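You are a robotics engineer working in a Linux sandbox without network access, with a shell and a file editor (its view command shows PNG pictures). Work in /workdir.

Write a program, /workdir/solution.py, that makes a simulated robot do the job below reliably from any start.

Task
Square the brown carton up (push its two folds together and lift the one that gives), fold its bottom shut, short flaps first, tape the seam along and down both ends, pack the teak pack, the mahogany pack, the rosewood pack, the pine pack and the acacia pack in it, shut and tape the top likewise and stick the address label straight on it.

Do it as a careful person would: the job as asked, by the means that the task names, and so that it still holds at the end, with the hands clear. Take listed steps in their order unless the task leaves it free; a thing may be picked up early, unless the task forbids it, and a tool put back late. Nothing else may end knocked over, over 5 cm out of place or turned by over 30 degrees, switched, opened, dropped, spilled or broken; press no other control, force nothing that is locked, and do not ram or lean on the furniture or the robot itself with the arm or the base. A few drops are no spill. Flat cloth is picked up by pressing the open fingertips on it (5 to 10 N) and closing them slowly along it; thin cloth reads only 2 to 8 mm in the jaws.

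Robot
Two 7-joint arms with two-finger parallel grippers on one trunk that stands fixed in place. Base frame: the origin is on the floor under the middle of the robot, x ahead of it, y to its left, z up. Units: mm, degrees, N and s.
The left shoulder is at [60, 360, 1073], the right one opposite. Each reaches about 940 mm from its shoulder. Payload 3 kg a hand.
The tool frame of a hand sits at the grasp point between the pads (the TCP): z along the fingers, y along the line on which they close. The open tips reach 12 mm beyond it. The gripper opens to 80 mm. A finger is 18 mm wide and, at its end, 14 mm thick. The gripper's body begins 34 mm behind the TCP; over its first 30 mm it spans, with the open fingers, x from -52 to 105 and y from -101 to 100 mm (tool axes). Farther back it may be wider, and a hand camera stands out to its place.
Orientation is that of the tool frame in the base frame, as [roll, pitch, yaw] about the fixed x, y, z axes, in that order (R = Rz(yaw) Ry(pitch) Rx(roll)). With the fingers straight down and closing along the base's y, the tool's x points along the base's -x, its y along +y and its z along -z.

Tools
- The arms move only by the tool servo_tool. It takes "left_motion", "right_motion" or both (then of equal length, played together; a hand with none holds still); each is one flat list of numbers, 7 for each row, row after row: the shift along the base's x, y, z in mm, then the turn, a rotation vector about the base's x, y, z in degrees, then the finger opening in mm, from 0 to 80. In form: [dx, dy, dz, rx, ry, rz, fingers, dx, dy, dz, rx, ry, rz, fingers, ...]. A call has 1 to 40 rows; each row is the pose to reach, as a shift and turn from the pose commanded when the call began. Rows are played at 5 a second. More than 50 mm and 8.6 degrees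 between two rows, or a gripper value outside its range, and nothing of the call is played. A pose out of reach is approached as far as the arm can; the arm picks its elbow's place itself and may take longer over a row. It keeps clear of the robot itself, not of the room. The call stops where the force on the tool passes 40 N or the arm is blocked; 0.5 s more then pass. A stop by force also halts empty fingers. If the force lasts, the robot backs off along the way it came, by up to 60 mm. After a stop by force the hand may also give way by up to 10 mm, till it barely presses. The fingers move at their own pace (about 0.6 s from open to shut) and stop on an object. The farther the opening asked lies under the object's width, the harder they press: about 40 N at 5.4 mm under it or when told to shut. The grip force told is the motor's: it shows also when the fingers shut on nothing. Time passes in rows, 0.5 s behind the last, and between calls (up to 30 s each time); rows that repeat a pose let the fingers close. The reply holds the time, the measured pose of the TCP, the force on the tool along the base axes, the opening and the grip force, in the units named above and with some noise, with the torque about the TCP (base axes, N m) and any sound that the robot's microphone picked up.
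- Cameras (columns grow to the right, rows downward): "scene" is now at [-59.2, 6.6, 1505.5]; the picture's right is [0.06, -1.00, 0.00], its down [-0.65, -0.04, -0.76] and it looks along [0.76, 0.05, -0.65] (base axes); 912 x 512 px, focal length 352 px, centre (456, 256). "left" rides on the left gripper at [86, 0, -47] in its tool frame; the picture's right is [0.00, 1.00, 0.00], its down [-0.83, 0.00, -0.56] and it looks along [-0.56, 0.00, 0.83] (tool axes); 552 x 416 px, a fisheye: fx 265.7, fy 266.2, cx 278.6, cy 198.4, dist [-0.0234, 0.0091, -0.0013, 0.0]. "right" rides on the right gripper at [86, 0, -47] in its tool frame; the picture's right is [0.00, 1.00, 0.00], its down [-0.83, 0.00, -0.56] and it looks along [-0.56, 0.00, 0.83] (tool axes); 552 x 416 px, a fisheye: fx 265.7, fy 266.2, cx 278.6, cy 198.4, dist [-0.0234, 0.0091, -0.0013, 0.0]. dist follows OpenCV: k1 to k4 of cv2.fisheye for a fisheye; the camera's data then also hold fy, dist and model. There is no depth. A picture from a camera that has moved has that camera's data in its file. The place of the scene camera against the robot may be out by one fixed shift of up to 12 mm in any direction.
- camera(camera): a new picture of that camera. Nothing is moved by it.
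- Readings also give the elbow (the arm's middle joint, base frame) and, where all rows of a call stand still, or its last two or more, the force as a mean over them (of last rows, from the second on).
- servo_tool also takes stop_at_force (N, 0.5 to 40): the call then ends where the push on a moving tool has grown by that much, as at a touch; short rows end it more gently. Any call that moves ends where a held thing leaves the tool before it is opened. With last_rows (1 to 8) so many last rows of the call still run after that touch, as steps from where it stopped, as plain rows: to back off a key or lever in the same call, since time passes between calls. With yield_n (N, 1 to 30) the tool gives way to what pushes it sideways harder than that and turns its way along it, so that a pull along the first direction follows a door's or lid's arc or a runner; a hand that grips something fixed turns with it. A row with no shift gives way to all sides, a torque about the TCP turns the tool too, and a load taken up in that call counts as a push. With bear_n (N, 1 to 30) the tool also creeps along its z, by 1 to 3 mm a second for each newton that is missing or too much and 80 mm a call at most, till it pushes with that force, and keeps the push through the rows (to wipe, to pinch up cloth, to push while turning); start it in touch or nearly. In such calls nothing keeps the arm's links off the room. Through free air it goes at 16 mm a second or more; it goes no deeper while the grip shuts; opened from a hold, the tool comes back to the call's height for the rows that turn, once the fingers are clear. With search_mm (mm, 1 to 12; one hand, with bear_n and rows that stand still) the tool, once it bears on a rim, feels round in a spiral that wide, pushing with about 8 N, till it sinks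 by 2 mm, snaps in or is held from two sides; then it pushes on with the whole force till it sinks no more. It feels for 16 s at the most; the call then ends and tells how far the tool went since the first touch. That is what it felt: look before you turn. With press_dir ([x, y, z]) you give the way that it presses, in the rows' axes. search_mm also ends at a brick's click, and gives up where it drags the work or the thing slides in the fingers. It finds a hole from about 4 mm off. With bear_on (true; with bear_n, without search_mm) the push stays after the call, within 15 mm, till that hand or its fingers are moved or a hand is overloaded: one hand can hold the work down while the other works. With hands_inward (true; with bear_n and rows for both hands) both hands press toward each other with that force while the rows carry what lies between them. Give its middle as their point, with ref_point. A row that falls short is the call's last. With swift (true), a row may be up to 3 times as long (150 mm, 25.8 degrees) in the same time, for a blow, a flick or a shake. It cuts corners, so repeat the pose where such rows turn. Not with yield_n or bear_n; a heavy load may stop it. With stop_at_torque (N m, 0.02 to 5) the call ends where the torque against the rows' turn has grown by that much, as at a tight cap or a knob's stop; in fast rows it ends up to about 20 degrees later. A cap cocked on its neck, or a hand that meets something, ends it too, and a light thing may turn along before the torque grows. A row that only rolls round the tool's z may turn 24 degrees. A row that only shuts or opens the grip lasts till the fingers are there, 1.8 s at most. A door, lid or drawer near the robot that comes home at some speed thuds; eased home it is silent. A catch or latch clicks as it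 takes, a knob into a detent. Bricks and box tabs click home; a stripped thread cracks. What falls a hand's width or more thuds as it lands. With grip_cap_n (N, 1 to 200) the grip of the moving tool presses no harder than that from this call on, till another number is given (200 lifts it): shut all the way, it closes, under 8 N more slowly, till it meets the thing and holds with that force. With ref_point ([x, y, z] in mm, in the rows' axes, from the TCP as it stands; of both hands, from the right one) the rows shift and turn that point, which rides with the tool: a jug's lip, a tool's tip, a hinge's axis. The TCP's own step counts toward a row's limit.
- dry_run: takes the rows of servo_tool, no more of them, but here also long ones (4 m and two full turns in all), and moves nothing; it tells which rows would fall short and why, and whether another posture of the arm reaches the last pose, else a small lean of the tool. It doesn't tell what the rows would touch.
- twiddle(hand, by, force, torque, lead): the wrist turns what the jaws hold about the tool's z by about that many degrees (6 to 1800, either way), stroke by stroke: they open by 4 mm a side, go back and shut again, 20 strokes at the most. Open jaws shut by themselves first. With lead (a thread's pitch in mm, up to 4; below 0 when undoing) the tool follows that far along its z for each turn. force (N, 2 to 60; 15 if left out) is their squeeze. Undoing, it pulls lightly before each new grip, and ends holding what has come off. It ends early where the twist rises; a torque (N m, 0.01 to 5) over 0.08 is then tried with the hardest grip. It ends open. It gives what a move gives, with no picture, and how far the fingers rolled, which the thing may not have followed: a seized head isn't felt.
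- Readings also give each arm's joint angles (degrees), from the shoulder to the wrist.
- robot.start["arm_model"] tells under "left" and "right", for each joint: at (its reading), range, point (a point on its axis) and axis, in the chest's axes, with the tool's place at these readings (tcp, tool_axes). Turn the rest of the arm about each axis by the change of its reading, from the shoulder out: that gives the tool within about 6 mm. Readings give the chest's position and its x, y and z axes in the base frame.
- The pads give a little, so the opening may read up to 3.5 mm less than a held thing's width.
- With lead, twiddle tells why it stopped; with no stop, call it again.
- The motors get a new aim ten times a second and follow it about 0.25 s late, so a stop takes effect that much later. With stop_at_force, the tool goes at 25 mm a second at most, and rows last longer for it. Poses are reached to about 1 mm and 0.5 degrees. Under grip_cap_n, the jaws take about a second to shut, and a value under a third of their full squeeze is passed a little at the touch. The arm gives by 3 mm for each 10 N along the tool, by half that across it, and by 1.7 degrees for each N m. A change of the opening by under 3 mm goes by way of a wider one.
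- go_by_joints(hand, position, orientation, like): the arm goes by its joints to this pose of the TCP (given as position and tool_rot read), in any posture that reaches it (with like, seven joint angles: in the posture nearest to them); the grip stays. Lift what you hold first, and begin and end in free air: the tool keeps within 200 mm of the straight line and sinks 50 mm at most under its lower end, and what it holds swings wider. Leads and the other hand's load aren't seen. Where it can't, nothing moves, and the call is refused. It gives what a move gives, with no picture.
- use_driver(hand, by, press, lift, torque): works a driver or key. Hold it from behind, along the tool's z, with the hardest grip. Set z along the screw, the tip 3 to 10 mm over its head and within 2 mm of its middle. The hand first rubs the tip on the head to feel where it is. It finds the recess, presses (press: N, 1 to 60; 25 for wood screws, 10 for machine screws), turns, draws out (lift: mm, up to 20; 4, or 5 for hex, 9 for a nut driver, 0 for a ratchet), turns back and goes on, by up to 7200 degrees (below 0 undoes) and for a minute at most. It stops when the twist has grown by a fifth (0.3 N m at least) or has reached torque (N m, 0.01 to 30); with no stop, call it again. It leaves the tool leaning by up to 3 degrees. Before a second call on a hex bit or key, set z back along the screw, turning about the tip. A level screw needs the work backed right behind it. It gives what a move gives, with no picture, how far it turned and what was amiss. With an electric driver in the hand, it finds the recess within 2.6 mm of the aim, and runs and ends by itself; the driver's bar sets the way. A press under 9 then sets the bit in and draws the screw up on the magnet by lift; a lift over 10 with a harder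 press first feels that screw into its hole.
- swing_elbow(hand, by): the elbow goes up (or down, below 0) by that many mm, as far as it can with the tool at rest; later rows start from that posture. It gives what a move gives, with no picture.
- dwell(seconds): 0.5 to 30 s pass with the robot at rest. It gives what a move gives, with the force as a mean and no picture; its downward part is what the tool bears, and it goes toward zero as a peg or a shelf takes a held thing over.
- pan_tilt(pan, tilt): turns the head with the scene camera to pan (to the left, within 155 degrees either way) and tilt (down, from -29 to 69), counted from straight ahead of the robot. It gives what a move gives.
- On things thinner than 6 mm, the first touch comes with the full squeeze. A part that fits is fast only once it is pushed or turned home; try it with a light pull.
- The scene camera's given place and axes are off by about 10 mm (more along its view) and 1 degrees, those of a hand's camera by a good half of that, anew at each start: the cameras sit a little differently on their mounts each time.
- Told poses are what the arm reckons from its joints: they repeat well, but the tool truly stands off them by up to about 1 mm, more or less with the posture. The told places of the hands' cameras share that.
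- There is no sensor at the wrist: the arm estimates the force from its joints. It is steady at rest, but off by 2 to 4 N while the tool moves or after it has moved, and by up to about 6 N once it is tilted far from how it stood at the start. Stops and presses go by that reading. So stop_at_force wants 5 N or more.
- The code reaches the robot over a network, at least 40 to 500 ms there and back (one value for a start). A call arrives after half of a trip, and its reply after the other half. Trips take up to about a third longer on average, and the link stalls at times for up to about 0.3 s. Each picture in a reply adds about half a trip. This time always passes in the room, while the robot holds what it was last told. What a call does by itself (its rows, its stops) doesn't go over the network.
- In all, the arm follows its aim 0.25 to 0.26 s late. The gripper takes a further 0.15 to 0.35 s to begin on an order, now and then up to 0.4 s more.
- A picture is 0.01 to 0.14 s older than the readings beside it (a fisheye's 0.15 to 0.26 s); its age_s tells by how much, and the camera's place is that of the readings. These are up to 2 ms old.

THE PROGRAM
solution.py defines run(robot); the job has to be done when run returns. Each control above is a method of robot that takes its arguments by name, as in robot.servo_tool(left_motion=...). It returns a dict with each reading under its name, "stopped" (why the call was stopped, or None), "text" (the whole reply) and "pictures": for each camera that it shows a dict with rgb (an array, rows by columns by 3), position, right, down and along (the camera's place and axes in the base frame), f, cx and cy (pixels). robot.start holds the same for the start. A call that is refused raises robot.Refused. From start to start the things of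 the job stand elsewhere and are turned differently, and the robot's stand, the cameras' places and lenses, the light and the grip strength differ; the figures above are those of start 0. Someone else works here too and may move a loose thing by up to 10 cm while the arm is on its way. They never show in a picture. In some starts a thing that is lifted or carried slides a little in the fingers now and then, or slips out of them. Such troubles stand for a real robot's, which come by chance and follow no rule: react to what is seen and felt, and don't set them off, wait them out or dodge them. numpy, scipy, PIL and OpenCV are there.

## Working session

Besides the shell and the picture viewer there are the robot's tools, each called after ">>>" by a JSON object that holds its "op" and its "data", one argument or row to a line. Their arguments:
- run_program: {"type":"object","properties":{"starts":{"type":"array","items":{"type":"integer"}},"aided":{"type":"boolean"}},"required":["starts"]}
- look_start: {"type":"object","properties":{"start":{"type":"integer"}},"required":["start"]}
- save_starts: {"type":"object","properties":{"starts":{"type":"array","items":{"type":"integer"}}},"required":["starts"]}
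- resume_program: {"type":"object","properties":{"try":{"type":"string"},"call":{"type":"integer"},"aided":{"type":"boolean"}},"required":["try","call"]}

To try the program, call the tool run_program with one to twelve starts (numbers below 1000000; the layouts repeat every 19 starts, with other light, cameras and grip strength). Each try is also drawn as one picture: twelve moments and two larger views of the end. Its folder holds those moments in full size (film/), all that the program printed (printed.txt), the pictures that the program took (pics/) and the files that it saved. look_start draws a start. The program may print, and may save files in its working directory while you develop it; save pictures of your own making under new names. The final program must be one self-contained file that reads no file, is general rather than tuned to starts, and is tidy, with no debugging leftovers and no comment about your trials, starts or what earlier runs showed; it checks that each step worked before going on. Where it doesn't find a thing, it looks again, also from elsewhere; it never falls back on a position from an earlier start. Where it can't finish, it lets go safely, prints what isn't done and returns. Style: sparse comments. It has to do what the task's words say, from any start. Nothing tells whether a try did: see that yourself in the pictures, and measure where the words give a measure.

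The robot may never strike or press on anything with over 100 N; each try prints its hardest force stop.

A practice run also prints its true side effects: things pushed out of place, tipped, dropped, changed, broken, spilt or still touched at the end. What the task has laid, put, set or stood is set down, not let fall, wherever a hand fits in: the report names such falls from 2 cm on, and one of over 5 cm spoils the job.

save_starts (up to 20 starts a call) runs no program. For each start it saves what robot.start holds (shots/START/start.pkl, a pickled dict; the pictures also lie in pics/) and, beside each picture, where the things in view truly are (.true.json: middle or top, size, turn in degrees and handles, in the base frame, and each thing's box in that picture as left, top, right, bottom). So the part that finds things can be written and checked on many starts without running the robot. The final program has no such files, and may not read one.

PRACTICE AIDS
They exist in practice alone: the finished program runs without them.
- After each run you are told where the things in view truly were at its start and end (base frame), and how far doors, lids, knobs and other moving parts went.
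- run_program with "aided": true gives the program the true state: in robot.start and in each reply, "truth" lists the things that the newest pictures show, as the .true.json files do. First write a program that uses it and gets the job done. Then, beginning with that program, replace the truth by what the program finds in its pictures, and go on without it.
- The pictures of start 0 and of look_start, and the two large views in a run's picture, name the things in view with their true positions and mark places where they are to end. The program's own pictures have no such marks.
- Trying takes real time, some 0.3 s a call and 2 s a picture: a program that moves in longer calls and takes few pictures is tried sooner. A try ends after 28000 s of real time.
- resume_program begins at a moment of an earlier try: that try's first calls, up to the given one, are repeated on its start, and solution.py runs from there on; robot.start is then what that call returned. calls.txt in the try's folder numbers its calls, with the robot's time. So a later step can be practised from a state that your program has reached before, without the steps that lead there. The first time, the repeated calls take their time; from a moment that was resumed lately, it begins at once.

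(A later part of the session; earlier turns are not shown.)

```bash
cd /workdir/dev && sed -n 1,450p p3.py
```

```text
# The things

WOODS = ('teak', 'mahogany', 'rosewood', 'pine', 'acacia')
LONG, WIDE, CARD = 121.5, 87., 1.75
BASE = LONG + CARD, WIDE + CARD
BOTTOM_UP, UPRIGHT = 183., 98.2
PACK, FLOOR, FEEDER, HUB = 28., 3.5, 75., 54.5
LABEL = 114.6, 76.6
STANDING = {'on edge': 46, 'on end': 96}


def banded(wood, width, height):
    return [Part(colour, (u, 0), (size, width), height, solid=True) for colour, u, size in ((wood, -35.5, 25), ('white', 0, 47), (wood, 35.5, 25))]


LOOKS = {
    'tape gun': Look({'lying': [Part('red', (-89, -17.5), (130, 22), (16, 42)), Part('red', (35.5, 9.5), (76, 76), HUB, disc=True)]}, range(-180, 180, 5), .5),
    'label': Look({'fed': [Part('white', (0, 0), LABEL, FEEDER)]}, range(-90, 90, 5), .62),
    **{wood: Look({'lying': banded(wood, 46, PACK)}, range(-90, 90, 8), .4) for wood in WOODS},
}
FALLEN = {
    'tape gun': [LOOKS['tape gun'], Look({'flipped': [Part('red', (-98, 17.5), (112, 22), (8, 30)), Part('red', (35, -36), (52, 18), 52)]}, range(-180, 180, 5), .55)],
    **{wood: [Look({'lying': banded(wood, 46, PACK), 'on edge': banded(wood, PACK, 46)}, range(-90, 90, 8), .4),
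              Look({'on end': [Part(wood, (0, 0), (46, PACK), (72, 96))]}, range(-90, 90, 8), .55)] for wood in WOODS},
}


def lying(*angles):
    """The unfolded carton on its side, opened by so many degrees."""
    return Look({t: [Part('brown', (0, 0), (273, 240 - 6 * cos(t) + 7 * sin(t)), A(.5, 7, 0, 7) + 170 * sin(t) * A(0, 0, 1, 1), 85 * cos(t) * A(1, 1, -1, -1))]
                 for t in angles}, range(-48, 49, 3), .35)


def footprint(name, at, yaw, shape='lying', *_):
    if name == 'tape gun':
        k = 1 if shape == 'lying' else -1
        return [patch(at, yaw, (0, 0), (36, 11 * k), 56), patch(at, yaw, (48, 42), (106, -22 * k)), patch(at, yaw, (72, 12), (-84, -17 * k))]
    return [patch(at, yaw, (71, 60), (14, 0)) if name == 'label' else patch(at, yaw, (48, 23))]


def on_gun(gun, u, v, z):
    return gun.at + rot(Z, gun.yaw) @ A(u, v if gun.shape == 'lying' else -v, z)


class Box:
    """A standing carton: its middle on the table, s along the seam, n across it, its upper creases at rim."""

    def __init__(self, c, yaw, hinge):
        self.c, self.yaw, self.hinge = A(c[0], c[1], TABLE), yaw, hinge
        self.s, self.n = heading(yaw), heading(yaw - 90)
        self.rim = self.c + Z * hinge
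        self.top = self.rim + Z * 5.3
        self.base = [patch(self.c, yaw, BASE)]

    def facing(self, yaw):
        return Box(self.c, yaw + wrap(self.yaw - yaw, 180), self.hinge)


def seam_hold(box, h):
    """A fingertip on each long flap, at the seam's near end."""
    R = frame(-Z * cos(35) - box.s * sin(35), box.s)
    return box.top + box.s * 95 + Z * h - R @ A(9, 0, 12), R, 80


def side_hold(box, h, out=0):
    R = frame(-Z * cos(40) - box.n * sin(40), box.n)
    return box.top + box.n * (58 + out) - box.s * 10 + Z * h - R @ A(9, 0, 12), R, 60


def at_fold(tip, e, side, tilt, ahead, opening):
    R = frame(-Z * cos(tilt) - side * e * sin(tilt), side * e)
    return tip + np.cross(e, Z) * ahead - R @ A(-9, 0, 12), R, opening


def gun_grip(u, w, at, opening=0):
    """The hand on the gun's handle, pitched so that the handle's end bears on the camera and can't sag."""
    return at, frame(np.cross(u, w) * cos(19) + u * sin(19), -u), opening


def gun_pick(gun):
    return gun_grip(heading(gun.yaw), heading(gun.yaw - 90), on_gun(gun, -38, -17, 29), 50)


def label_grip(tip, u, pitch, side, skew, opening=0):
    R = frame(u * cos(pitch) - Z * sin(pitch), side * np.cross(Z, u)) @ rot(Y, skew)
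    return tip - R[:, 2] * 12, R, opening


# The job

NEAR = 780.
SEAM = 184.


class Job:
    def __init__(self, robot):
        self.b = Bot(robot)
        self.seen, self.fallen, self.middle = {}, set(), 0.
        self.carton = self.box = self.place = self.gun_home = self.gun_rest = self.strip_cut = None

    def steps(self):
        def seal(end, bend):
            return [(f"fold the {end}'s short flaps", self.fold_short, *bend),
                    ('turn the carton', self.swing, SEAM - 180),
                    (f"fold the {end}'s long flaps", self.fold_long),
                    (f"tape the {end}'s seam and one end", self.tape, True),
                    ('turn the carton round', self.spin, SEAM + 180),
                    (f"tape the {end}'s other end", self.tape, False)]

        return [('find the things', self.take_stock),
                ('square the carton', self.square),
                ('stand it bottom up', self.stand_up),
                *seal('bottom', (160, 0, 4)),
                ('turn the carton', self.spin, 270),
                ('lay it on its side', self.lay_down),
                ('stand it upright', self.set_upright),
                *[(f'pack the {wood} pack', self.pack, wood) for wood in WOODS],
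                ('bring the carton to the middle', self.centre),
                *seal('top', (141, 9, 25)),
                ('stick the label on', self.label),
                ('put the tape gun back', self.tidy)]

    def attempt(self, step, *arguments):
        """Tries a step a few times; tells what went wrong last, or None."""
        for _ in range(4):
            try:
                return step(*arguments)
            except (Trouble, self.b.robot.Refused) as trouble:
                why = str(trouble)
                self.withdraw()
        return why

    def withdraw(self):
        """Sets down what the hands hold and brings them up clear."""
        b = self.b
        quietly = contextlib.suppress(Trouble, b.robot.Refused)
        apart = (b.aim['left'][0] - b.aim['right'][0]) * FLAT
        if norm(apart) < 330 and all(b.aim[h][2] for h in HANDS):
            with quietly:
                b.go(*[shifted(b.aim[h], unit(apart) * k * 18) for h, k in zip(HANDS, (1, -1))], step=10)
        for h in HANDS:
            with quietly:
                if b.holds(h):
                    b.mv(h, up(b.aim[h], TABLE + 24 - b.aim[h][0][2]), stop_at_force=10)
            with quietly:
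                if b.aim[h][2] == 0:
                    b.grip(h, 58)
            with quietly:
                b.mv(h, at_height(b.aim[h], 1030), step=25)
        with quietly:
            b.park()

    # Finding

    def take_stock(self):
        """Calibrates the hands' cameras, takes the carton as the measure of colour and finds everything."""
        b = self.b
        b.park()
        scene = b.shoot('scene')
        scene.card = card_by_table([scene], 0)
        flat = find([scene], lying(2), A(720, 0), (170, 450))
        self.middle = flat.at[1] + 25 if flat else 0.
        pics = {h: [] for h in HANDS}
        for yaw, *lean in ((0, 2), (0, 48), (70, 28), (0, 28, 25), (0, 28, -25), (-70, 28)):
            b.go(*[eye_pose(A(610, self.middle + k * 290, 1070), yaw * k, *lean) for k in (1, -1)], hold=1)
            for h in HANDS:
                pics[h].append(b.shoot(h).pic)

        def cams(h): return [Cam(p, b.mount[h], b.card.get(h)) for p in pics[h]]

        for h in HANDS:
            b.mount[h] = mount_error(pics[h])
            b.card[h] = card_by_table(cams(h), self.middle)
        flat = find(cams('left') + cams('right'), lying(2), A(720, self.middle), (170, 300))
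        expect(flat, 'the flat carton is nowhere to be seen')
        self.carton = flat.at
        for h in HANDS:
            b.card[h] = colour_of(cams(h), plane(flat.at + Z * 10, heading(flat.yaw), heading(flat.yaw + 90), range(-110, 111, 5), range(-170, 171, 5)), .7)
        views = {h: cams(h) for h in HANDS}
        for name, look in LOOKS.items():
            found = best(find(views[h], look, A(755, self.middle + k * 330), (215, 390)) for h, k in zip(HANDS, (1, -1)))
            self.seen[name] = found if found and found.score > .55 else self.survey(look)
        self.gun_home = self.seen['tape gun'].at

    def survey(self, *looks):
        """Searches the whole table from several places."""
        b, found = self.b, None
        for x, y, yaw in ((600, 270, 0), (680, 170, 0), (620, 430, -30)):
            b.reach(SAFE, **{h: eye_pose(A(x, self.middle + k * y, 1130), yaw * k, 0) for h, k in zip(HANDS, (1, -1))})
            found = best([found] + [find_any([b.shoot(h)], looks, A(745, self.middle), (235, 720)) for h in HANDS])
            if found and found.score > .55:
                break
        expect(found, 'it is nowhere to be seen')
        return found

    def locate(self, name, hover, z):
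        """Looks at a thing from the poses that hover gives for it, till it is where the hands came to see it."""
        b, looks = self.b, FALLEN[name] if name in self.fallen else [LOOKS[name]]
        for _ in range(5):
            at, yaw, *_ = self.seen[name]
            poses = hover(at, yaw)
            b.reach(z, **poses)
            found = find_any([b.shoot(h) for h in poses], looks, at, 130)
            self.seen[name] = found or self.survey(*looks)
            if found and norm(found.at - at) < 15 and abs(wrap(found.yaw - yaw, 180)) < 15:
                return found
        raise Trouble(f"the {name} can't be made out")

    def see_carton(self, look, at, z):
        """Looks at the carton from both sides, till it is where the hands came to see it."""
        b = self.b
        for _ in range(4):
            eyes = [A(at[0] - 130, at[1] + k * 250, SAFE + 45) for k in (1, -1)]
            poses = {h: eye_pose(eye, bearing(at - eye), -5) for h, eye in zip(HANDS, eyes)}
            if any(norm(b.aim[h][0] - poses[h][0]) > 40 for h in HANDS):
                b.reach(z, **poses)
            found = find([b.shoot(h) for h in HANDS], look, at, 130)
            if found and norm(found.at - at) < 40:
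                return found
            at = (found or self.survey(look)).at
        raise Trouble("the carton can't be made out")

    def see_box(self, half=BASE):
        """Measures the standing carton; its yaw is the one nearest to what was expected."""
        box = self.box
        shapes = {flaps: [Part('brown', (0, 0), 2 * A(*half), (1, box.hinge + flaps))] for flaps in (3, 85)}
        found = self.see_carton(Look(shapes, range(0, 180, 4), .22), box.c, box.rim[2] + 130)
        self.box = Box(found.at, found.yaw, box.hinge).facing(box.yaw)
        return self.box

    def others(self, *but):
        return [p for name, pose in self.seen.items() if name not in but for p in footprint(name, *pose)]

    def choose_place(self, turns=range(0, 180, 20)):
        """The place nearest the robot's middle where the carton has room to turn."""
        gun = self.seen['tape gun']
        others = self.others() + footprint('tape gun', gun.at + self.gun_shift(gun, []), *gun[1:])

        def cost(c):
            free = room([patch(c, turn, BASE) for turn in turns], others)
            return abs(c[1] + 20) / 10 + (675 - c[0]) / 3 + max(0, 30 - free) + 3 * max(0, 12 - free)
        self.place = min((A(x, y, TABLE) for x in (660, 675) for y in range(-170, 171, 10)), key=cost)

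    # Setting the carton up

    def square(self):
        for _ in range(5):
            at, yaw, t, _ = self.see_carton(lying(*range(2, 24, 2), *range(25, 80, 6), *range(80, 101, 4)), self.carton, 960)
            self.carton, e = at, heading(yaw + 90)
            if t > 82:
                return
            if t < 5:
                self.squeeze_folds(at + e * 85 * cos(t), yaw)
            else:
                self.lift_fold(at + e * 85 * cos(t), yaw, t)
        raise Trouble("the carton doesn't stay square")

    def finger_room(self, at, yaw, openings):
        """Where along a fold's wall, and how far apart, the fingers find room."""
        def cost(choice):
            ahead, opening = choice
            return max(0, 15 - room([patch(at, yaw, (opening / 2 + 20, 17), (ahead, 0))], self.others())) + (abs(ahead) - opening) / 20
        return min(((a, g) for g in openings for a in range(-36, 37, 6) if abs(a) + g / 2 < 38), key=cost)

    def squeeze_folds(self, o, yaw):
        """Pushes the folds together till the right one rises; o is the middle of the wall that lies on the table."""
        b, e = self.b, heading(yaw + 90)
        left, right = self.finger_room(o + e * 143, yaw, (2, 30, 60)), self.finger_room(o - e * 302, yaw, (2, 30))

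        def hands(t, pre, right_pre=None):
            shift, tilt = 170 * (cos(2) - cos(t)), lerp(t, [40, 66], [5, 22])
            return (at_fold(o + e * (120 + 3.5 * sin(t) - shift - pre) + Z * (1.3 + 18 * sin(tilt) + 2.5 * ramp(t, 22, 38)), e, 1, tilt, *left),
                    at_fold(o + e * (-121.5 - 170 * cos(t) - shift + (pre if right_pre is None else right_pre)) + Z * (170 * sin(t) - 1), e, -1, -12, *right))

        b.reach(900, **{h: up(p, 60) for h, p in zip(HANDS, hands(2, -7))})
        b.go(*hands(2, -7), step=8)
        expect(max(b.give(h)[2] for h in HANDS) < 4, "the fingers don't reach the table")
        b.go(*hands(2, 16), step=4, hold=2)
        expect((b.give('left') - b.give('right')) @ e > 12, "the folds aren't between the hands")
        b.both([hands(t, lerp(t, [4, 10, 22], [16, 9, 3])) for t in (3, 4, 5, 6, 7, 8, 10, 12, *range(15, 67, 3))], hold=1)
        b.robot.dwell(seconds=6)
        b.both([hands(t, lerp(t, [12, 30], [-8, 0]), 0) for t in range(62, 9, -4)] + [[up(p, z) for p in hands(10, -8, -6)] for z in (0, 70)])

    def lift_fold(self, o, yaw, rest):
        """Lifts the right fold far past square, since the card springs back."""
        b, f, e, first = self.b, heading(yaw), heading(yaw + 90), min(rest - 1, 25)
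        fingers = self.finger_room(o + e * 143, yaw, (2, 30, 60))
        ahead, _ = self.finger_room(o - e * (145 + 170 * cos(first)), yaw, [0])

        def foot(t): return -120 - 170 * (cos(first) - cos(min(t, 75)))

        def left(t, pre):
            rise = lerp(t, [25, 75], [0, 12])
            tilt = max(5 + rise, t - 40)
            return at_fold(o + e * (foot(t) + 240 * cos(rise) + 3.5 * sin(t + rise) - pre - 4 * sin(tilt)) + Z * (3 + 240 * sin(rise)), e, 1, tilt, *fingers)

        def corner(at, t, rock, pre, down):
            u, v, wall = e * cos(rock) + Z * sin(rock), Z * cos(rock) - e * sin(rock), t + rock
            R = frame(-v * cos(12) + u * sin(12), -f)
            touch = -3.5 * sin(wall) + (9 - 3.5 * cos(wall)) * .21 if wall < 78 else max((9 * cos(wall) - 3.5) / sin(wall), -9.2)
            return o + f * ahead + e * (at - 170 * cos(t)) + Z * (3.5 + 170 * sin(t)) + u * (touch + pre) - v * (9 + down) - R @ A(0, -30, 12), R, 60

        def right(t, pre=1., down=None):
            return corner(foot(t), t, lerp(t, [25, 75, 88, 100], [0, 12, 12, 0]), pre, lerp(t, [75, 88, 110, 130], [1, 7, 5, 3]) if down is None else down)

        way = [corner(-120, t, 0, -8, 0) for t in np.linspace(rest - 1, first, 1 + int((rest - first) / 4))]
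        b.reach(930, right=up(way[0], 45), left=up(left(first, -8), 40 + 170 * sin(rest)))
        b.mv('right', *way, step=9)
        b.mv('left', up(left(first, -8), 30))
        b.mv('left', left(first, -8), step=8)
        b.go(left(first, 4), right(first, 4), step=6, hold=1)
        expect((b.give('left') - b.give('right')) @ e > 2.5, "the folds aren't between the hands")
        b.both([(left(t, pre), right(t, pre)) for t in np.linspace(first, 88, 28)[1:] for pre in [lerp(t, [6, 12, 25, 80, 92], [4, 6, 3, 2.5, 1])]], hold=1)
        b.go([shifted(b.aim['left'], e * a + Z * z) for a, z in ((0, -15), (8, -20), (25, -15), (50, 30), (150, 160))],
             [right(t) for t in (90, 93, 96, 100, 100)], step=12)
        b.mv('right', *map(right, np.arange(100, 133, 2.5)), hold=2)
        b.robot.dwell(seconds=15)
        off = shifted(right(100, -2, -2), Z * 4 - e * 30)
        b.mv('right', *[right(t, -2, -2) for t in range(130, 100, -5)], off)
        b.mv('right', shifted(off, e * 70), step=8, hold=1)
        b.mv('right', shifted(off, e * 55), shifted(off, e * 55 + Z * 80))
        self.carton = o + e * (foot(90) + 124)

    def roll(self, middle, yaw, grip, to):
        """Takes the carton by its end walls and turns it a quarter away from the robot; middle and to are the walls'."""
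        b, s, n = self.b, heading(yaw), heading(yaw - 90)

        def hands(pre, Q=np.eye(3), d=0):
            poses = []
            for k in (1, -1):
                R = frame(-s * k * cos(25) + n * sin(25), -n)
                poses.append(turned((middle + grip + s * k * (123.5 - pre) - R @ A(9, 0, 12), R, 10), middle, Q, d))
            return poses

        def held():
            expect((b.give('left') - b.give('right')) @ unit(b.pos('left') - b.pos('right')) > 7, "the carton isn't between the hands")

        b.reach(1000, **{h: up(p, 45) for h, p in zip(HANDS, hands(-40))})
        b.go(*hands(-15), step=20)
        b.go(*hands(7), step=6, hold=2)
        held()
        way = []
        for a in (0, 5, 15, 30, 45, 60, 75, 85, 90):
            z = lerp(a, [0, 15, 45, 75, 90], [max(860, middle[2] + 20), 905, 935, max(900, to[2] + 35), to[2] + 15])
            k = ramp(a, 15, 85)
            way.append(hands(7, rot(Z, (90 - yaw) * k) @ rot(s, a), (to - middle) * FLAT * k + Z * (z - middle[2])))
        b.both(way, hold=1)
        held()
        Q = rot(Z, 90 - yaw) @ rot(s, 90)
        b.go(*hands(7, Q, to - middle - Z), step=5, hold=1)
        b.go(*hands(-8, Q, to - middle - Z), step=5)
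        b.go(*[[p, at_height(p, 1000)] for p in hands(-40, Q, to - middle + Z * 30)])

    def stand_up(self):
        at, yaw, _, _ = self.see_carton(lying(88, 92), self.carton, 1000)
        self.choose_place()
        self.roll(at + Z * 88.5, yaw + 90, Z * 67, self.place + Z * 137)
        self.box = Box(self.place, 90, BOTTOM_UP)

    def lay_down(self):
        box = self.see_box().facing(90)
        self.roll(box.c + Z * 135, box.yaw, Z * 21 - box.n * 10, self.place + X * 42 + Z * 88.5)
        self.box = Box(self.place, 90, 2 * WIDE)

    def set_upright(self):
        box = self.see_box((BASE[0], 94.5)).facing(90)
        self.roll(box.c + box.n * 42 + Z * 88.5, box.yaw, Z * 67 - box.n * 35, self.place + Z * 53.3)
        self.box = Box(self.place, 90, UPRIGHT)

    # Turning it

    def swing(self, yaw, to=None):
        """Turns and slides the open carton by its near long flap."""
        b, to = self.b, self.place if to is None else to
        for _ in range(4):
            box = self.see_box().facing((90 + yaw) / 2)
            if norm(box.c - to) < 8 and abs(box.yaw - yaw) < 5:
                return
            pinch = box.rim - box.n * WIDE + Z * 70, frame(-Z, box.s), 44
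            b.reach(pinch[0][2] + 60, left=up(pinch, 40), right=PARK['right'])
            b.mv('left', pinch, step=10)
            b.grip('left', 0)
            expect(b.gap('left') > 1, "the flap isn't between the fingers")
            n = int(max(abs(yaw - box.yaw) / 4.5, norm(to - box.c) / 12)) + 2
            b.mv('left', *[turned(up(pinch, 1), box.c, rot(Z, (yaw - box.yaw) * t), (to - box.c) * t)[:2] for t in np.linspace(0, 1, n)], hold=1)
            b.grip('left', 44)
            b.mv('left', up(b.aim['left'], 60))
            self.box = Box(to, yaw, box.hinge)
        raise Trouble("the carton doesn't follow the hand")

    def centre(self):
        self.choose_place()
        self.swing(90)

    def spin(self, yaw):
        """Turns the shut carton between both hands, by one pair of walls after the other."""
        b, first = self.b, 45 - 1.6 * bearing(self.place)
        for _ in range(3):
            box = self.see_box()
            if norm(box.c - self.place) < 15 and abs(yaw - box.yaw) < 5:
                return
            while abs(yaw - box.yaw) + norm(box.c - self.place) > 1e-3:
                quarters = int(np.floor((box.yaw - first + 1) / 90))
                side = box.yaw - 90 * quarters
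                turn = min(yaw - box.yaw, first + 90 - side)

                def hands(pre, t=0., lift=0):
                    poses = []
                    for n in (heading(side), -heading(side)):
                        R = frame(-Z * cos(8) - n * sin(8), n)
                        pose = box.top + n * (BASE[quarters % 2] - pre) + Z * (lift - 24) - R @ A(-9, 0, 12), R, 70
                        poses.append(turned(pose, box.c, rot(Z, turn * t), (self.place - box.c) * t))
                    return poses

                b.reach(box.top[2] + 45, **dict(zip(HANDS, hands(-14, 0, 35))))
                b.go(*hands(-14), step=12)
                b.go(*hands(4.5), step=6, hold=1)
                expect((b.give('left') - b.give('right')) @ heading(side) > 3, "the carton isn't between the hands")
                b.both([hands(4.5, t) for t in np.linspace(0, 1, int(abs(turn) / 6 + norm(self.place - box.c) / 15) + 2)], hold=1)
                b.both([hands(-2, 1), hands(-14, 1), hands(-14, 1, 55)], step=25)
                self.box = box = Box(self.place, box.yaw + turn, box.hinge)
        raise Trouble("the carton doesn't follow the hands")

    # Shutting it

    def fold_short(self, most, push, wait):
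        """Bends both short flaps far into the carton, so that they spring back no higher than level."""
        b, box = self.b, self.see_box().facing(90)

        def hands(a, h):
            return [(box.rim + k * box.s * (LONG - a + 54) + box.n * 26 + Z * (h + 12), frame(-Z, -box.n), 80) for k in (1, -1)]

        def both(path, **options): b.both([hands(*p) for p in path], **options)

        def touch(t):
            if t <= 90:
                d = lerp(t, [0, 90], [56, 45])
                return A(d * sin(t) - CARD * cos(t), d * cos(t) + CARD * sin(t))
            a = lerp(t, [90, 130, 150, 165], [45, 45, 32, 24])
            return A(a, CARD / sin(t) - (a - 14) * np.tan(np.radians(t - 90)))

        b.reach(box.rim[2] + 130, **dict(zip(HANDS, hands(-25, 100))))
        both([(-25, 60)], step=15)
        press = A(-.6, -.8) * push
        both([(-6, 56), *map(touch, (*range(0, 130, 6), *np.linspace(130, most, 8))), touch(most) + press / 2, touch(most) + press], hold=2)
        felt = min(norm(b.give(h)) for h in HANDS)
        b.robot.dwell(seconds=wait)
        both([*map(touch, np.linspace(most, 90, 6)), (42, 20), (35, 50), (0, 120)], step=25)
```

```bash
cd /workdir/dev && sed -n 451,884p p3.py
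```

```text
        expect(felt > 2, "a short flap wasn't under the finger")

    def fold_long(self):
        b, box = self.b, self.see_box().facing(SEAM)

        def hands(t, pre, d=58):
            poses = []
            for n in (box.n, -box.n):
                R = frame(-Z * cos(30) - n * sin(30), n)
                along, out = Z * cos(t) - n * sin(t), n * cos(t) + Z * sin(t)
                poses.append((box.rim + Z * 3.5 + n * WIDE + along * d + out * (CARD + 9 * abs(R[:, 0] @ out) - pre) - R[:, 2] * 12, R, 60))
            return poses

        def both(path, **options): b.both([hands(*p) for p in path], **options)

        b.reach(box.rim[2] + 135, **dict(zip(HANDS, hands(0, -20, 100))))
        both([(0, -18)], step=15)
        both([(0, -5), *[(t, 1) for t in (*range(0, 81, 5), 84, 87, 90)], (90, 4)], hold=5)
        gives = [b.give(h)[2] for h in HANDS]
        both([*[(t, -3) for t in range(85, 36, -8)], (37, -25, 110)])
        expect(min(gives) > 1.5 and max(gives) < 9, "the long flaps don't lie flat")

    # Taping

    def lean(self, h, at):
        """The tilt of the fingers away from the shoulder that brings a far point within reach."""
        return rot(np.cross(at - self.b.shoulder[h], Z), lerp(self.b.span(h, at), [770, 870], [0, 28]))

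    def awry(self, gun):
        return gun.shape == 'flipped' or abs(wrap(gun.yaw - bearing(gun.at - self.b.shoulder['right']))) > 80

    def gun_shift(self, gun, walls):
        """The least shift of the gun that leaves the hand room on its handle."""
        tall = footprint('label', *self.seen['label']) + walls
        hand = on_gun(gun, -140 if self.awry(gun) else -62, -17, 0)

        def cost(d):
            free = room([patch(hand + d, gun.yaw, (45, 101))], tall) + (0 if d.any() else 4)
            beyond = max(0, self.b.span('right', hand + d) - NEAR) + max(0, 590 - (gun.at + d)[0])
            return norm(d) + 6 * (max(0, 8 - free) + beyond) + 9 * max(0, 5 - room(footprint('tape gun', gun.at + d, *gun[1:]), tall)) * d.any()
        return min((heading(gun.yaw + t) * d for t in range(0, 360, 30) for d in range(0, 101, 10)), key=cost)

    def see_gun(self):
        def behind(at, yaw):
            out = bearing(at - self.b.shoulder['right'])
            yaw = out + np.clip(wrap(yaw - out), -60, 60)
            return {'right': eye_pose(at - heading(yaw) * max(125, self.b.span('right', at) - 680) + Z * 235, yaw, 0)}
        return self.locate('tape gun', behind, 950)

    def slide_gun(self, gun, by):
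        """Slides the gun under the fingertips, which press on the middle of its roll."""
        b, hub = self.b, on_gun(gun, 35.5, 9.5, HUB if gun.shape == 'lying' else HUB + 4)
        out = bearing(hub - b.shoulder['right'])
        turn = max(range(-75, 76, 25), key=lambda t: min(15, room([patch(p, out + t, (75, 101), (-25, 0)) for p in (hub, hub + by)], self.box.base)) - abs(t) / 10)
        R = self.lean('right', max(hub, hub + by, key=lambda p: b.span('right', p))) @ frame(-Z, -heading(out + turn))
        pose = hub + Z * (A(9, 32, 0) @ np.abs(R[2])) - R[:, 2] * 12, R, 36
        b.reach(950, right=up(pose, 60))
        b.mv('right', up(pose, 8), step=25)
        depth = self.bear(pose, Z, 4.5)
        b.mv('right', shifted(pose, by - Z * depth), step=6, hold=1)
        b.mv('right', shifted(pose, by + Z * 60), step=25)
        self.seen['tape gun'] = gun._replace(at=gun.at + by)

    def right_gun(self, gun):
        """Lifts the gun by its handle's end, so that it swings down in a light grip, turns it and lays it down hub up."""
        b, length = self.b, 292
        to = Found(A(640, self.gun_home[1], TABLE), 0, 'lying', 1)
        to = to._replace(at=to.at + self.gun_shift(to, self.box.base))
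        nose, Q = on_gun(to, length - 140, -17.5, 0), rot(Z, 180 * (gun.shape == 'flipped') - gun.yaw)
        end = on_gun(gun, -140, -17.5, 29 if gun.shape == 'lying' else 17)
        R = min((frame(-Z, heading(gun.yaw + k)) for k in (0, 180)), key=lambda R: max(abs(b.roll('right', p) + 45) for p in ((end, R), (nose + Z * length, Q @ R))))
        b.reach(950, right=(end + Z * 50, R, 50))
        b.mv('right', (end, R), hold=1, stop_at_force=15)
        try:
            b.mv('right', (None, None, 0), hold=6, grip_cap_n=12)
            expect(18 < b.gap('right') < 26, "the gun's handle isn't between the fingers")
            b.mv('right', (on_gun(gun, -90, -17.5, 200),), (on_gun(gun, -40, -17.5, length + 25),), step=15)
            b.mv('right', (nose - X * 60 + Z * (length + 25),), step=15)
            b.mv('right', (None, Q @ R), turn=6)
            b.mv('right', *[(nose + rot(Y, -t) @ A(29 * ramp(t, 5, 45), 0, length), rot(Y, lerp(t, [10, 90], [-25, 0])) @ Q @ R) for t in range(10, 91, 5)], step=12, hold=1)
            b.grip('right', 50)
        finally:
            b.mv('right', (None,), grip_cap_n=200)
        self.seen['tape gun'] = to

    def ready_gun(self):
        """Sees to it that the gun lies hub up, with room for the hand."""
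        for tries in range(6, -1, -1):
            gun = self.see_gun()
            by = self.gun_shift(gun, self.box.base)
            if by.any() and tries > 1:
                self.slide_gun(gun, by * 1.1)
            elif self.awry(gun) and tries:
                self.right_gun(gun)
            else:
                expect(not self.awry(gun), "the gun doesn't lie as it should")
                return gun

    def take_gun(self):
        b, gun = self.b, self.ready_gun()
        self.gun_rest = self.gun_rest or gun
        self.fallen.add('tape gun')
        b.reach(950, right=up(gun_pick(gun), 45))
        b.mv('right', gun_pick(gun), hold=1, stop_at_force=15)
        b.grip('right', 0, hold=3)
        if not 18 < b.gap('right') < 26:
            b.grip('right', 60)
            raise Trouble("the gun's handle isn't between the fingers")

    def bear(self, pose, normal, give):
        """Presses the right hand on a face till the arm gives by that much; tells how far past the pose its aim then is."""
        depth = give
        for _ in range(6):
            self.b.mv('right', shifted(pose, -normal * depth), step=3, hold=2)
            short = give - self.b.give('right') @ normal
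            if abs(short) < .8:
                return depth
            depth += 1.1 * short
        raise Trouble("the hand doesn't feel what it should bear on")

    def lay_strip(self, box, roller, begin, whole):
        b, end = self.b, BASE[0] + 13
        sink = self.bear(roller(begin, 13, -10), Z, 4.2)
        if whole:
            b.mv('right', roller(15, 13 - sink, -10), step=8, hold=1)
            expect('rip' in b.sounds, "the tape doesn't take")
            b.mv('left', seam_hold(box, 5), shifted(seam_hold(box, 40), box.s * 25), shifted(seam_hold(box, 60), box.s * 30 + box.n * 150),
                 side_hold(box, 50, 45), side_hold(box, 8), step=30)
            b.mv('left', side_hold(box, -6), step=3, hold=1)
            sink += self.bear(roller(15, 17.2 - sink, -10), Z, 4.2) - 4.2
        b.mv('right', roller(end - 18, 13 - sink, -10), step=8, hold=1)
        r = 18.5 - sink
        try:
            b.mv('right', *[roller(BASE[0] + r * sin(a), r * cos(a), -10 - 80 * a / 90) for a in (0, 22, 45, 68, 90)], roller(BASE[0] + r, -9, -90))
            wall = BASE[0] + r - 1.5
            wall -= self.bear(roller(wall, -9, -90), box.s, 3.6)
            b.mv('right', roller(wall, -47, -90), step=4, hold=2)
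            b.sounds.clear()
            b.mv('right', roller(wall + 9, -49, -75), roller(wall + 8, -52, -60), roller(wall + 5, -54, -48))
            for a, lean in ((1.5, -42), (-2.5, -40), (-6.5, -38)):
                if 'snap' not in b.sounds:
                    b.mv('right', roller(wall + a, -54, lean), step=4, turn=3, hold=1)
        finally:
            if b.holds('right'):
                b.mv('right', shifted(b.aim['right'], box.s * 36), roller(end + 30, 60, -30), step=25)

    def tape(self, whole):
        """Lays a strip toward the robot and down the near end: over the whole seam, or from its last third."""
        b, box = self.b, self.see_box().facing(SEAM)
        self.box, begin = box, -88 if whole else 35
        hold = seam_hold if whole else side_hold

        def roller(a, z, lean):
            u, w = box.s * sin(lean) - Z * cos(lean), box.s * cos(lean) + Z * sin(lean)
            return gun_grip(u, w, box.top + box.s * a + Z * z - u * 179 - w * 33)

        if self.strip_cut and self.taped(box, begin):
            return
        self.take_gun()
        rest = gun_pick(self.gun_rest)[:2]
        beside = shifted(roller(-20, 60, -20), -box.n * 190)
        level = A(650, beside[0][1] - 60, max(1060, beside[0][2])), rest[1]
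        back = [level]
        try:
            b.mv('right', up(b.aim['right'], 60), step=10)
            b.mv('right', at_height(b.aim['right'], 960), level)
            b.reach(box.top[2] + 130, left=hold(box, 70))
            b.mv('left', hold(box, 8), step=10)
            b.mv('left', hold(box, -6), step=3)
            b.mv('right', beside, roller(begin, 60, -10))
            back = [shifted(roller(100, 70, -25), -box.n * 120), beside, level]
            b.mv('right', roller(begin, 24, -10), step=15)
            b.sounds.clear()
            self.lay_strip(box, roller, begin, whole)
            self.strip_cut = True
        finally:
            if b.holds('right'):
                b.mv('right', up(b.aim['right'], 15), *back)
                b.mv('left', at_height(b.aim['left'], box.top[2] + 130), step=30)
                b.mv('right', at_height(rest, 960), up(rest, 25))
                b.mv('right', up(rest, 1), step=6, hold=1)
                b.grip('right', 50)
                self.seen['tape gun'], self.gun_rest = self.gun_rest, None
                b.mv('right', up(b.aim['right'], 60), step=25)
        expect(self.taped(box, begin), "the tape doesn't cover the seam and the end")

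    def taped(self, box, begin):
        self.strip_cut = False
        self.b.reach(box.top[2] + 110, left=PARK['left'], right=eye_pose(box.top + box.s * 250 + Z * 190, SEAM - 180, -8))
        cam = self.b.shoot('right')
        lines = (plane(box.top, box.n, box.s, (-55, -11, 11, 55), np.arange(begin + 25, LONG - 5, 3)),
                 plane(box.top + box.s * BASE[0], box.n, -Z, (-55, -11, 11, 55), np.arange(10, 40, 2)))
        return all(np.mean(yellow[:, 1:3].min(1) - yellow[:, ::3].mean(1) > .12) > .85 for line in lines for yellow in [cam.at(cam.tint[2], line)])

    def tidy(self):
        gun = self.see_gun()
        if self.awry(gun):
            gun = self.ready_gun()
        if norm(self.gun_home - gun.at) > 25:
            self.slide_gun(gun, self.gun_home - gun.at)
        self.b.park()

    # Packing

    def pack_grip(self, h, at, yaw):
        return min(((at + Z * 25, frame(-Z, heading(yaw + k)), 66) for k in (0, 180)), key=lambda p: abs(self.b.roll(h, p) + 20))

    def pack_room(self, h, at, yaw, more=0):
        """What the hand and wrist cover, up to the flaps' height, as they take a pack."""
        return [patch(at, bearing(self.pack_grip(h, at, yaw)[1][:, 0]), half, (shift, 0)) for half, shift in (((32, 102 + more), 0), ((80, 40 + more), 27))] + \
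               [patch(at, bearing(at - self.b.shoulder[h]), (100, 58), (-45, 0))]

    def box_place(self, keep_free, others, h=None):
        """The nearest place to slide the carton to that leaves these patches free and, for a hand, is in its reach."""
        box = self.box.facing(90)
        for c in [box.c] + sorted((A(x, y, TABLE) for x in (645, 675) for y in range(-160, 321, 20)), key=lambda c: norm(c - box.c)):
            moved = c is not box.c
            base = [patch(c, 90, BASE)] if moved else box.base
            if (not h or self.b.span(h, c + X * 30) < NEAR - 10 * moved) and room(base, keep_free) > 6 + 10 * moved:
                if not moved or room([patch(p, 90, BASE) for p in np.linspace(c, box.c, 6, endpoint=False)], others) > 10:
                    return c

    def plan_pack(self, wood):
        """Which hand takes the pack, whereto it is drawn first if it lies badly, and where the carton has to stand for that."""
        at, yaw, shape, _ = self.seen[wood]
        others, plans = self.others(wood), []
        hands = sorted((h for h in HANDS if self.b.span(h, at) < 910), key=lambda h: self.b.span(h, at))
        for h in hands:
            c = self.box_place(self.pack_room(h, at, yaw, 40 * (shape in STANDING)), self.others(), h)
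            if c is not None and (shape in STANDING or self.b.span(h, at) < NEAR + 8 and room([patch(at, yaw, (10, 48))], others) > 0):
                return h, None, c
        for h in hands:
            S, lean = self.b.shoulder[h] * FLAT + Z * TABLE, max(0, self.b.span(h, at) - NEAR) * 1.35
            for turn, r in itertools.product(range(-10, 11, 2), (12, 45, 90)):
                to = S + heading(bearing(at - S) + turn) * (NEAR - r)
                way = room([patch(p, yaw, (48, 23)) for p in np.linspace(to, at, 6, endpoint=False)], others)
                fingers = room([patch(to, yaw, (14, 50))], others)
                if way > -25 and to[0] > 600:
                    c = self.box_place([patch(p, bearing(at - S), (60 + back, wide), (-back, 0))
                                        for p in (at, to) for back, wide in ((lean / 4, 102), (lean, 80))], self.others())
                    then = self.box_place(self.pack_room(h, to, yaw), others, h)
                    if c is not None and then is not None:
                        crowding = 20 * max(0, 15 - way) + 20 * max(0, 10 - fingers)
                        plans.append((3 * norm(to - at) + crowding + norm(c - self.box.c) + norm(then - c), h, to, c))
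        expect(plans, f'the {wood} pack is out of reach')
        return min(plans, key=lambda p: p[0])[1:]

    def draw_in(self, h, at, to):
        """Slides a far pack nearer under the fingertips."""
        b, out = self.b, unit((at - self.b.shoulder[h]) * FLAT)
        tilt = lerp(b.span(h, at), [790, 830, 860, 885], [8, 18, 30, 42])
        R = frame(-Z * cos(tilt) + out * sin(tilt), out)

        def tip(p, z): return p + Z * (PACK + z) - R @ A(-9, 0, 12), R, 6

        b.reach(985, **{h: tip(at - out * 90, 200)})
        b.mv(h, tip(at - out * 60, 80), tip(at - out * 15, 25), step=25)
        b.mv(h, tip(at, 6), tip(at, -4), step=4, hold=1)
        b.mv(h, tip(to, -4), step=10, hold=1)
        b.mv(h, tip(to, 10), tip(to - out * 20, 200), step=25)

    def topple(self, h, wood):
        """Pushes a standing pack over, to the side with more room."""
        b, (at, yaw, shape, _) = self.b, self.seen[wood]
        height, R = STANDING[shape], self.lean(h, at) @ self.pack_grip(h, at, yaw)[1]

        def free(side):
            lands = at + side * (14 + height / 2)
            return min(room([patch(lands, yaw, (48, height / 2))], self.others(wood) + self.box.base), lands[0] - 600, NEAR - b.span(h, lands) + 60)
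        side = max((heading(yaw + 90), heading(yaw - 90)), key=free)

        def tip(a, z): return at + side * a + Z * (height + z) - R[:, 2] * 12, R, 0

        b.reach(985, **{h: tip(-40, 30)})
        b.mv(h, tip(-40, -13), tip(-28, -13), tip(14, 0), step=6)
        b.mv(h, tip(0, 100))
        self.seen[wood] = Found(at + side * (14 + height / 2), yaw + 90 * (shape == 'on end'), 'lying', 1)

    def see_pack(self, h, wood):
        def afar(at, _):
            out = bearing(at - self.b.shoulder[h])
            return {h: eye_pose(at - heading(out) * max(110, self.b.span(h, at) - 660) + Z * 310, out, 0)}

        self.b.park(*set(HANDS) - {h})
        return self.locate(wood, afar, 985)

    def pack(self, wood):
        b = self.b
        self.see_box()
        if wood in self.fallen and wood in self.seen:
            self.see_pack(min(HANDS, key=lambda h: b.span(h, self.seen[wood].at)), wood)
        for _ in range(10):
            if wood not in self.seen:
                return
            before, (h, to, c) = self.seen[wood], self.plan_pack(wood)
            if norm(c - self.box.c):
                self.swing(90, c)
                continue
            found = self.see_pack(h, wood)
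            if norm(found.at - before.at) > 8 or found.shape != before.shape:
                continue
            if found.shape in STANDING:
                self.topple(h, wood)
            elif to is None:
                self.move_pack(h, wood)
            else:
                self.draw_in(h, found.at, to)
                self.seen[wood] = found._replace(at=to)
                self.see_pack(h, wood)
        raise Trouble(f"the {wood} pack doesn't come within reach")

    def move_pack(self, h, wood):
        b, (at, yaw, *_) = self.b, self.seen[wood]
        pick = self.pack_grip(h, at, yaw)
        b.reach(975, **{h: up(pick, 100)})
        found = find([b.shoot(h)], LOOKS[wood], at, 130)
        self.seen[wood] = found or self.seen[wood]
        if found and norm(found.at - at) < 12 and abs(wrap(found.yaw - yaw, 180)) < 10:
            pick = turned(pick, at, rot(Z, wrap(found.yaw - yaw, 180)), found.at - at)
            b.mv(h, up(pick, 30))
            b.mv(h, pick, hold=1, stop_at_force=15)
            b.grip(h, 0, hold=3)
            expect(41 < b.gap(h) < 50, f"the {wood} pack isn't between the fingers")
            self.fallen.add(wood)
            b.mv(h, up(pick, 50)[:2], step=12)
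            self.stow(h, wood, pick[:2])

    def stow(self, h, wood, pick):
        """The first two packs go to the carton's ends, the others on a stack between them: that leaves the short flaps room to bend."""
        b, box, slot = self.b, self.box.facing(90), WOODS.index(wood)
        inward = box.s * (-1 if h == 'left' else 1)

        def inside(a, z, opening=None, off=26.5, lean=0):
            return box.c + box.n * off + inward * a + Z * z, frame(-Z + inward * sin(lerp(a, [17, 26], [0, 8])) - box.n * sin(lean), -box.n), opening

        try:
            b.reach(975, **{h: inside(0, 215, off=12, lean=6)})
            b.mv(h, inside(0, 146, off=12, lean=6), inside(0, 146, off=33, lean=6), inside(0, 118, off=31, lean=3), step=5, stop_at_force=12)
        except Trouble:
            if b.holds(h):
                b.reach(975, **{h: up(pick, 30)})
                b.mv(h, pick, step=8, hold=1)
                b.grip(h, 66)
            else:
                self.seen[wood] = self.seen[wood]._replace(at=(b.pos(h) * .7 + pick[0] * .3) * FLAT + Z * TABLE)
            raise
        del self.seen[wood]
        a = 0 if slot > 1 else 26 if (slot == 0) == (h == 'left') else -21
        low = max(34, FLOOR + 25 + PACK * (slot - 2))
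        with contextlib.suppress(Trouble):
            b.mv(h, inside(0, max(70, low + 12)), inside(a, low + 12), step=12, hold=1)
            b.mv(h, inside(a, low), step=4, hold=1)
        b.grip(h, 58)
        if a:
            back, on = (-19, 17) if a > 0 else (26, -19)
            with contextlib.suppress(Trouble):
                b.mv(h, inside(a, 55), inside(back, 55, 0), step=20, hold=2)
                b.mv(h, inside(back, 34), inside(on, 34), step=8)
                b.mv(h, *[inside(on, 34, opening) for opening in (20, 40, 60, 72, 80)], hold=2)
            b.mv(h, inside(0, 36, 60))
        b.mv(h, inside(0, 235), step=30)

    # Labelling

    def label(self):
        b = self.b
        if self.box.c[1] > 75:
            self.choose_place([SEAM])
            self.spin(self.box.yaw)
        for tries in (1, 0):
            box = self.see_box().facing(SEAM)
            look = Look({'stuck': [Part('pale', (0, 0), LABEL, box.top[2] + 1 - TABLE)]}, range(-90, 90, 3), .6)
            stuck = find([b.shoot(h) for h in HANDS], look, box.c, 90)
            if stuck or not tries:
                break
            self.lay_label(box)
        expect(stuck and abs(wrap(stuck.yaw - box.yaw, 180)) < 8, "the label isn't straight on the carton")
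        u = heading(wrap(stuck.yaw, 180))

        def dab(a, w, z):
            return label_grip(stuck.at * FLAT + u * a + np.cross(Z, u) * w + Z * (box.top[2] + z), u, 90, -1, 0)

        b.park('left')
        b.reach(960, right=dab(-40, 0, 40))
        b.mv('right', dab(-40, 0, 10), step=15, hold=1)
        b.mv('right', *[dab(a, w, z) for a in (-40, 0, 40) for w in (0, 24, -24) for z in (8, 8, 4, 1, -2, -3, -3, 3, 8)])

    def lay_label(self, box):
        """Lifts and pinches the label's free end, lets it hang, sets its other end on a long flap and lays it down from there."""
        b, third = self.b, LABEL[0] / 3

        def fingers(at, yaw):
            """Skewed so that they don't line up with the forearm."""
            off = yaw - bearing(at - b.shoulder['right'])
            side = 1 if off > 4 else -1
            return side, max(0, .8 * (32 - side * off))

        def over(at, yaw, back, z, opening, pitch):
            return label_grip(at + Z * (FEEDER + z) - heading(yaw) * back, heading(yaw), pitch, *fingers(at, yaw), opening)

        def scoop(a, opening=26, back=0):
            """The lower pad under the label's last third, which is bent up by a."""
            tip = third * A(cos(a) + .5, sin(a)) - 13 * A(cos(38), sin(38)) + (opening / 2 + 1.5) * A(-sin(38), cos(38))
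            return over(*found, tip[0] + back, tip[1], opening, 38)

        b.park('left')
        found = self.locate('label', lambda *p: {'right': over(*p, 60, 130, 80, 80)}, 950)[:2]
        side, skew = fingers(*found)
        b.reach(940, right=over(*found, 80, 130, 26, 75))
        b.mv('right', over(*found, 80, 60, 26, 38), scoop(-10, back=35), step=25)
        b.mv('right', scoop(-10), step=8, hold=1)
        b.mv('right', *map(scoop, range(-5, 41, 5)), *[scoop(42, opening) for opening in (26, 20, 20, 14, 14, 9, 9, 4, 4, 4, 0)], hold=3)
        b.mv('right', over(*found, 42, 26, 0, 38), over(*found, 50, 48, 0, 38), over(*found, 60, 110, 0, 38), step=6)
        b.mv('right', over(*found, 60, 200, 0, 75))
        u, middle = box.s * side, box.top - box.n * 43 + box.s * 40 * ramp(b.span('right', box.c), 710, 755)

        def lay(t, z=0, opening=0):
            crease = middle + u * (52 - 2 * third * cos(t)) + Z * (2 * third * sin(t) + z)
            return label_grip(crease + (Z * sin(85) - u * cos(85)) * (third - 13), u, 85, side, skew, opening)

        b.reach(995, right=lay(85, 25))
        b.mv('right', *map(lay, (85, 78, 70, 62, 54, 46, 38, 30, 22, 14, 7, 0)), step=5, hold=1)
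        b.mv('right', *[shifted(lay(0, z, opening), u * 9) for z, opening in ((2, 20), (2, 20), (2, 50), (2, 50), (2, 80), (2, 80), (40, 80))], step=10)


def run(robot):
    job = Job(robot)
    steps = job.steps()
    for k, (_, step, *arguments) in enumerate(steps):
        why = job.attempt(step, *arguments)
        if why:
            print(f'Stopped: {why}. Not done:', '; '.join(name for name, *_ in steps[k:]))
            return
    print('The carton is packed, taped and labelled.')
```

```bash
cd /workdir/dev && cat dbg.py && cat lg.sh && ls ../runs/065_start402 | head -30 && grep -n -E "TRUE|TROUBLE|short|as far" ../runs/065_start402/log.txt | cut -c1-250 | head -40
```

```text
# ---- dev only
import pickle, sys
np.set_printoptions(precision=1, suppress=True, linewidth=250)
_log = open('log.txt', 'w', buffering=1)
_S = {'n': 0, 'truth': {}, 'b': None}
def L(*a): print(*a, file=_log)
def _who():
    f, out = sys._getframe(2), []
    while f:
        if f.f_code.co_name in Job.__dict__ and f.f_code.co_name != 'attempt': out.append('%s:%d' % (f.f_code.co_name, f.f_lineno))
        f = f.f_back
    return '<'.join(out[:2])
def _tell(T):
    out = []
    for t in T:
        n = t['name'].replace('brown carton', 'C')
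        if 'now' in t:
            if 'flap' in n and abs(t['now']) < .5 or n in ('C back wall', 'C right wall'): continue
            out.append('%s %.1f' % (n[2:].replace(' flap', '').replace('bottom', 'B').replace('top', 'T'), t['now']))
        elif n == 'C inside': out.append('in %s %s' % (t['top'], t['yaw']))
        elif 'pack' in n and t['foot_top_z'][0] > 741: out.append('%s %s %s %s' % (n[:2], t['centre'], t['yaw'], t['tilt']))
    return '; '.join(sorted(out))
class _Spy:
    def __init__(s, r): s.r, s.start, s.Refused = r, r.start, r.Refused
    def __getattr__(s, k):
        def f(**a):
            _S['n'] += 1
            try: return getattr(s.r, k)(**a)
            except s.Refused as e:
                L('REFUSED', k, e); _S['n'] -= 1; raise
        return f
_play = Bot.play
def _p(b, rows, **o):
    try: _play(b, rows, **o)
    except Trouble as e:
        L('  !!', e, [l[:300] for l in b.last['text'].split('\n') if 'as far as' in l or 'stopped' in l]); raise
    finally:
        L('#%d t=%.0f %s' % (_S['n'], b.last['time'], _who()), *['| %s %s g%s F%s %.1f/%.0f q%s' % (h[0], b.pos(h).round(), b.give(h), A(*b.last[h + '_contact_force']).round(), b.gap(h), b.last[h + '_grip_force'], A(*b.last[h + '_joint angles']).astype(int)) for h in rows],
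          *[l for l in b.last['text'].split('\n') if l.startswith('heard')])
Bot.play = _p
_shoot = Bot.shoot
def _s(b, c):
    new = c not in b.pictures; cam = _shoot(b, c); _S['b'] = b
    if new:
        T = b.last.get('truth') or []
        _S['truth'].update({t['name']: t for t in T})
        pickle.dump({**cam.pic, 'truth': T, 'fix': b.mount.get(c), 'card': b.card.get(c)}, open('%03d%s.pkl' % (_S['n'], c[0]), 'wb'))
        L('  pic %03d%s' % (_S['n'], c[0]), _who(), _tell(T))
    return cam
Bot.shoot = _s
def _f(cams, look, at, within):
    found = _find(cams, look, at, within); shapes, yaws, _ = look
    k = next((n for n, v in [*LOOKS.items(), *[(n, l) for n, ls in FALLEN.items() for l in ls]] if v[0] is shapes), 'label' if 'stuck' in shapes else 'box' if 85 in shapes and 3 in shapes else 'carton')
    if not found:
        score, a, y = search(cams, next(iter(shapes.values())), at, within, yaws)
        L('  find %s x%d NONE (first shape: score %.2f fit %.2f)' % (k, len(cams), score, refine(cams, next(iter(shapes.values())), a, y)[2]), a[:2], y); return found
    name, dy = {'carton': ('brown carton', 90), 'box': ('brown carton inside', 0), 'tape gun': ('red tape gun', 0), 'label': ('address label', 90)}.get(k, (k + ' pack', 0))
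    t = _S['truth'].get(name)
    a = found.at + (heading(found.yaw + 90) * 85 * cos(found.shape) if k == 'carton' else 0)
    err = t and ('err', (a - A(*t.get('centre', t.get('top'))))[:2], '%.1f' % wrap(found.yaw - t['yaw'] - dy, 180))
    L('  find %s/%s x%d score %.2f fit %.2f' % (k, found.shape, len(cams), found.score, refine(cams, shapes[found.shape], *found[:2])[2]), found.at[:2], '%.1f' % found.yaw, *(err or ()))
    return found
_find, find = find, _f
_attempt = Job.attempt
def _a(j, step, *a):
    def wrapped(*a):
        L('STEP', step.__name__, a, 'call', _S['n'])
        pickle.dump({'job': {k: v if k != 'box' or v is None else (v.c, v.yaw, v.hinge) for k, v in j.__dict__.items() if k != 'b'}, 'mount': j.b.mount, 'card': j.b.card}, open('state%03d.pk' % _S['n'], 'wb'))
        try: return step(*a)
        except Exception as e:
            L('TROUBLE', repr(e)); print('t=%.0f #%d %s: %s' % (j.b.last['time'], _S['n'], step.__name__, str(e)[:70])); raise
    return _attempt(j, wrapped, *a)
Job.attempt = _a
_run = run
def run(robot): _run(_Spy(robot))
#!/bin/bash
# lg.sh run from-call to-call : compact log without transit moves
awk -v a=$2 -v b=$3 '/^#/{n=substr($1,2)+0} /^STEP/{n=$NF+0} /^  pic/{n=substr($2,1,3)+0} n>=a&&n<=b' /workdir/runs/$1/log.txt | grep -vE "^#[0-9]+ t=[0-9]+ (locate|see_box|survey|withdraw|take_stock)[^|]*\|" | sed -E 's/ q\[[^]]*\]//g; s/<[a-z_]+:[0-9]+//; s/\[ +/[/g; s/ +/ /g; s/\. / /g; s/\.\]/]/g' | awk '!(/^ pic/ && p){print} {p=/^ pic/}' | cut -c1-${4:-200}
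004s.pkl
006l.pkl
007r.pkl
009l.pkl
010r.pkl
012l.pkl
013r.pkl
015l.pkl
016r.pkl
018l.pkl
019r.pkl
021l.pkl
022r.pkl
027r.pkl
042r.pkl
061r.pkl
066r.pkl
085r.pkl
092l.pkl
105l.pkl
108l.pkl
119l.pkl
122l.pkl
calls.txt
film
film.png
log.txt
pics
printed.txt
solution.py
70:TRUE ([604.0, -320.0, 767.0], 2.0, 174)
93:TRUE ([588.0, -291.0, 769.0], 0.0, 0)
116:TRUE ([645.0, 352.0, 788.0], 27.0, 90)
125:TRUE ([586.0, 358.0, 754.0], 174.0, 180)
134:  !! a pose is out of reach ['left hand out of reach, approached as far as the arm can: row 7 (row 7: joint 5 at its end (1 is at the shoulder); short by 6.0 mm and 0.0 degrees)']
136:TROUBLE a pose is out of reach
137:  !! a pose is out of reach ['left hand out of reach, approached as far as the arm can: row 1 (row 1: joint 5 at its end (1 is at the shoulder); short by 33.0 mm and 0.0 degrees)']
```

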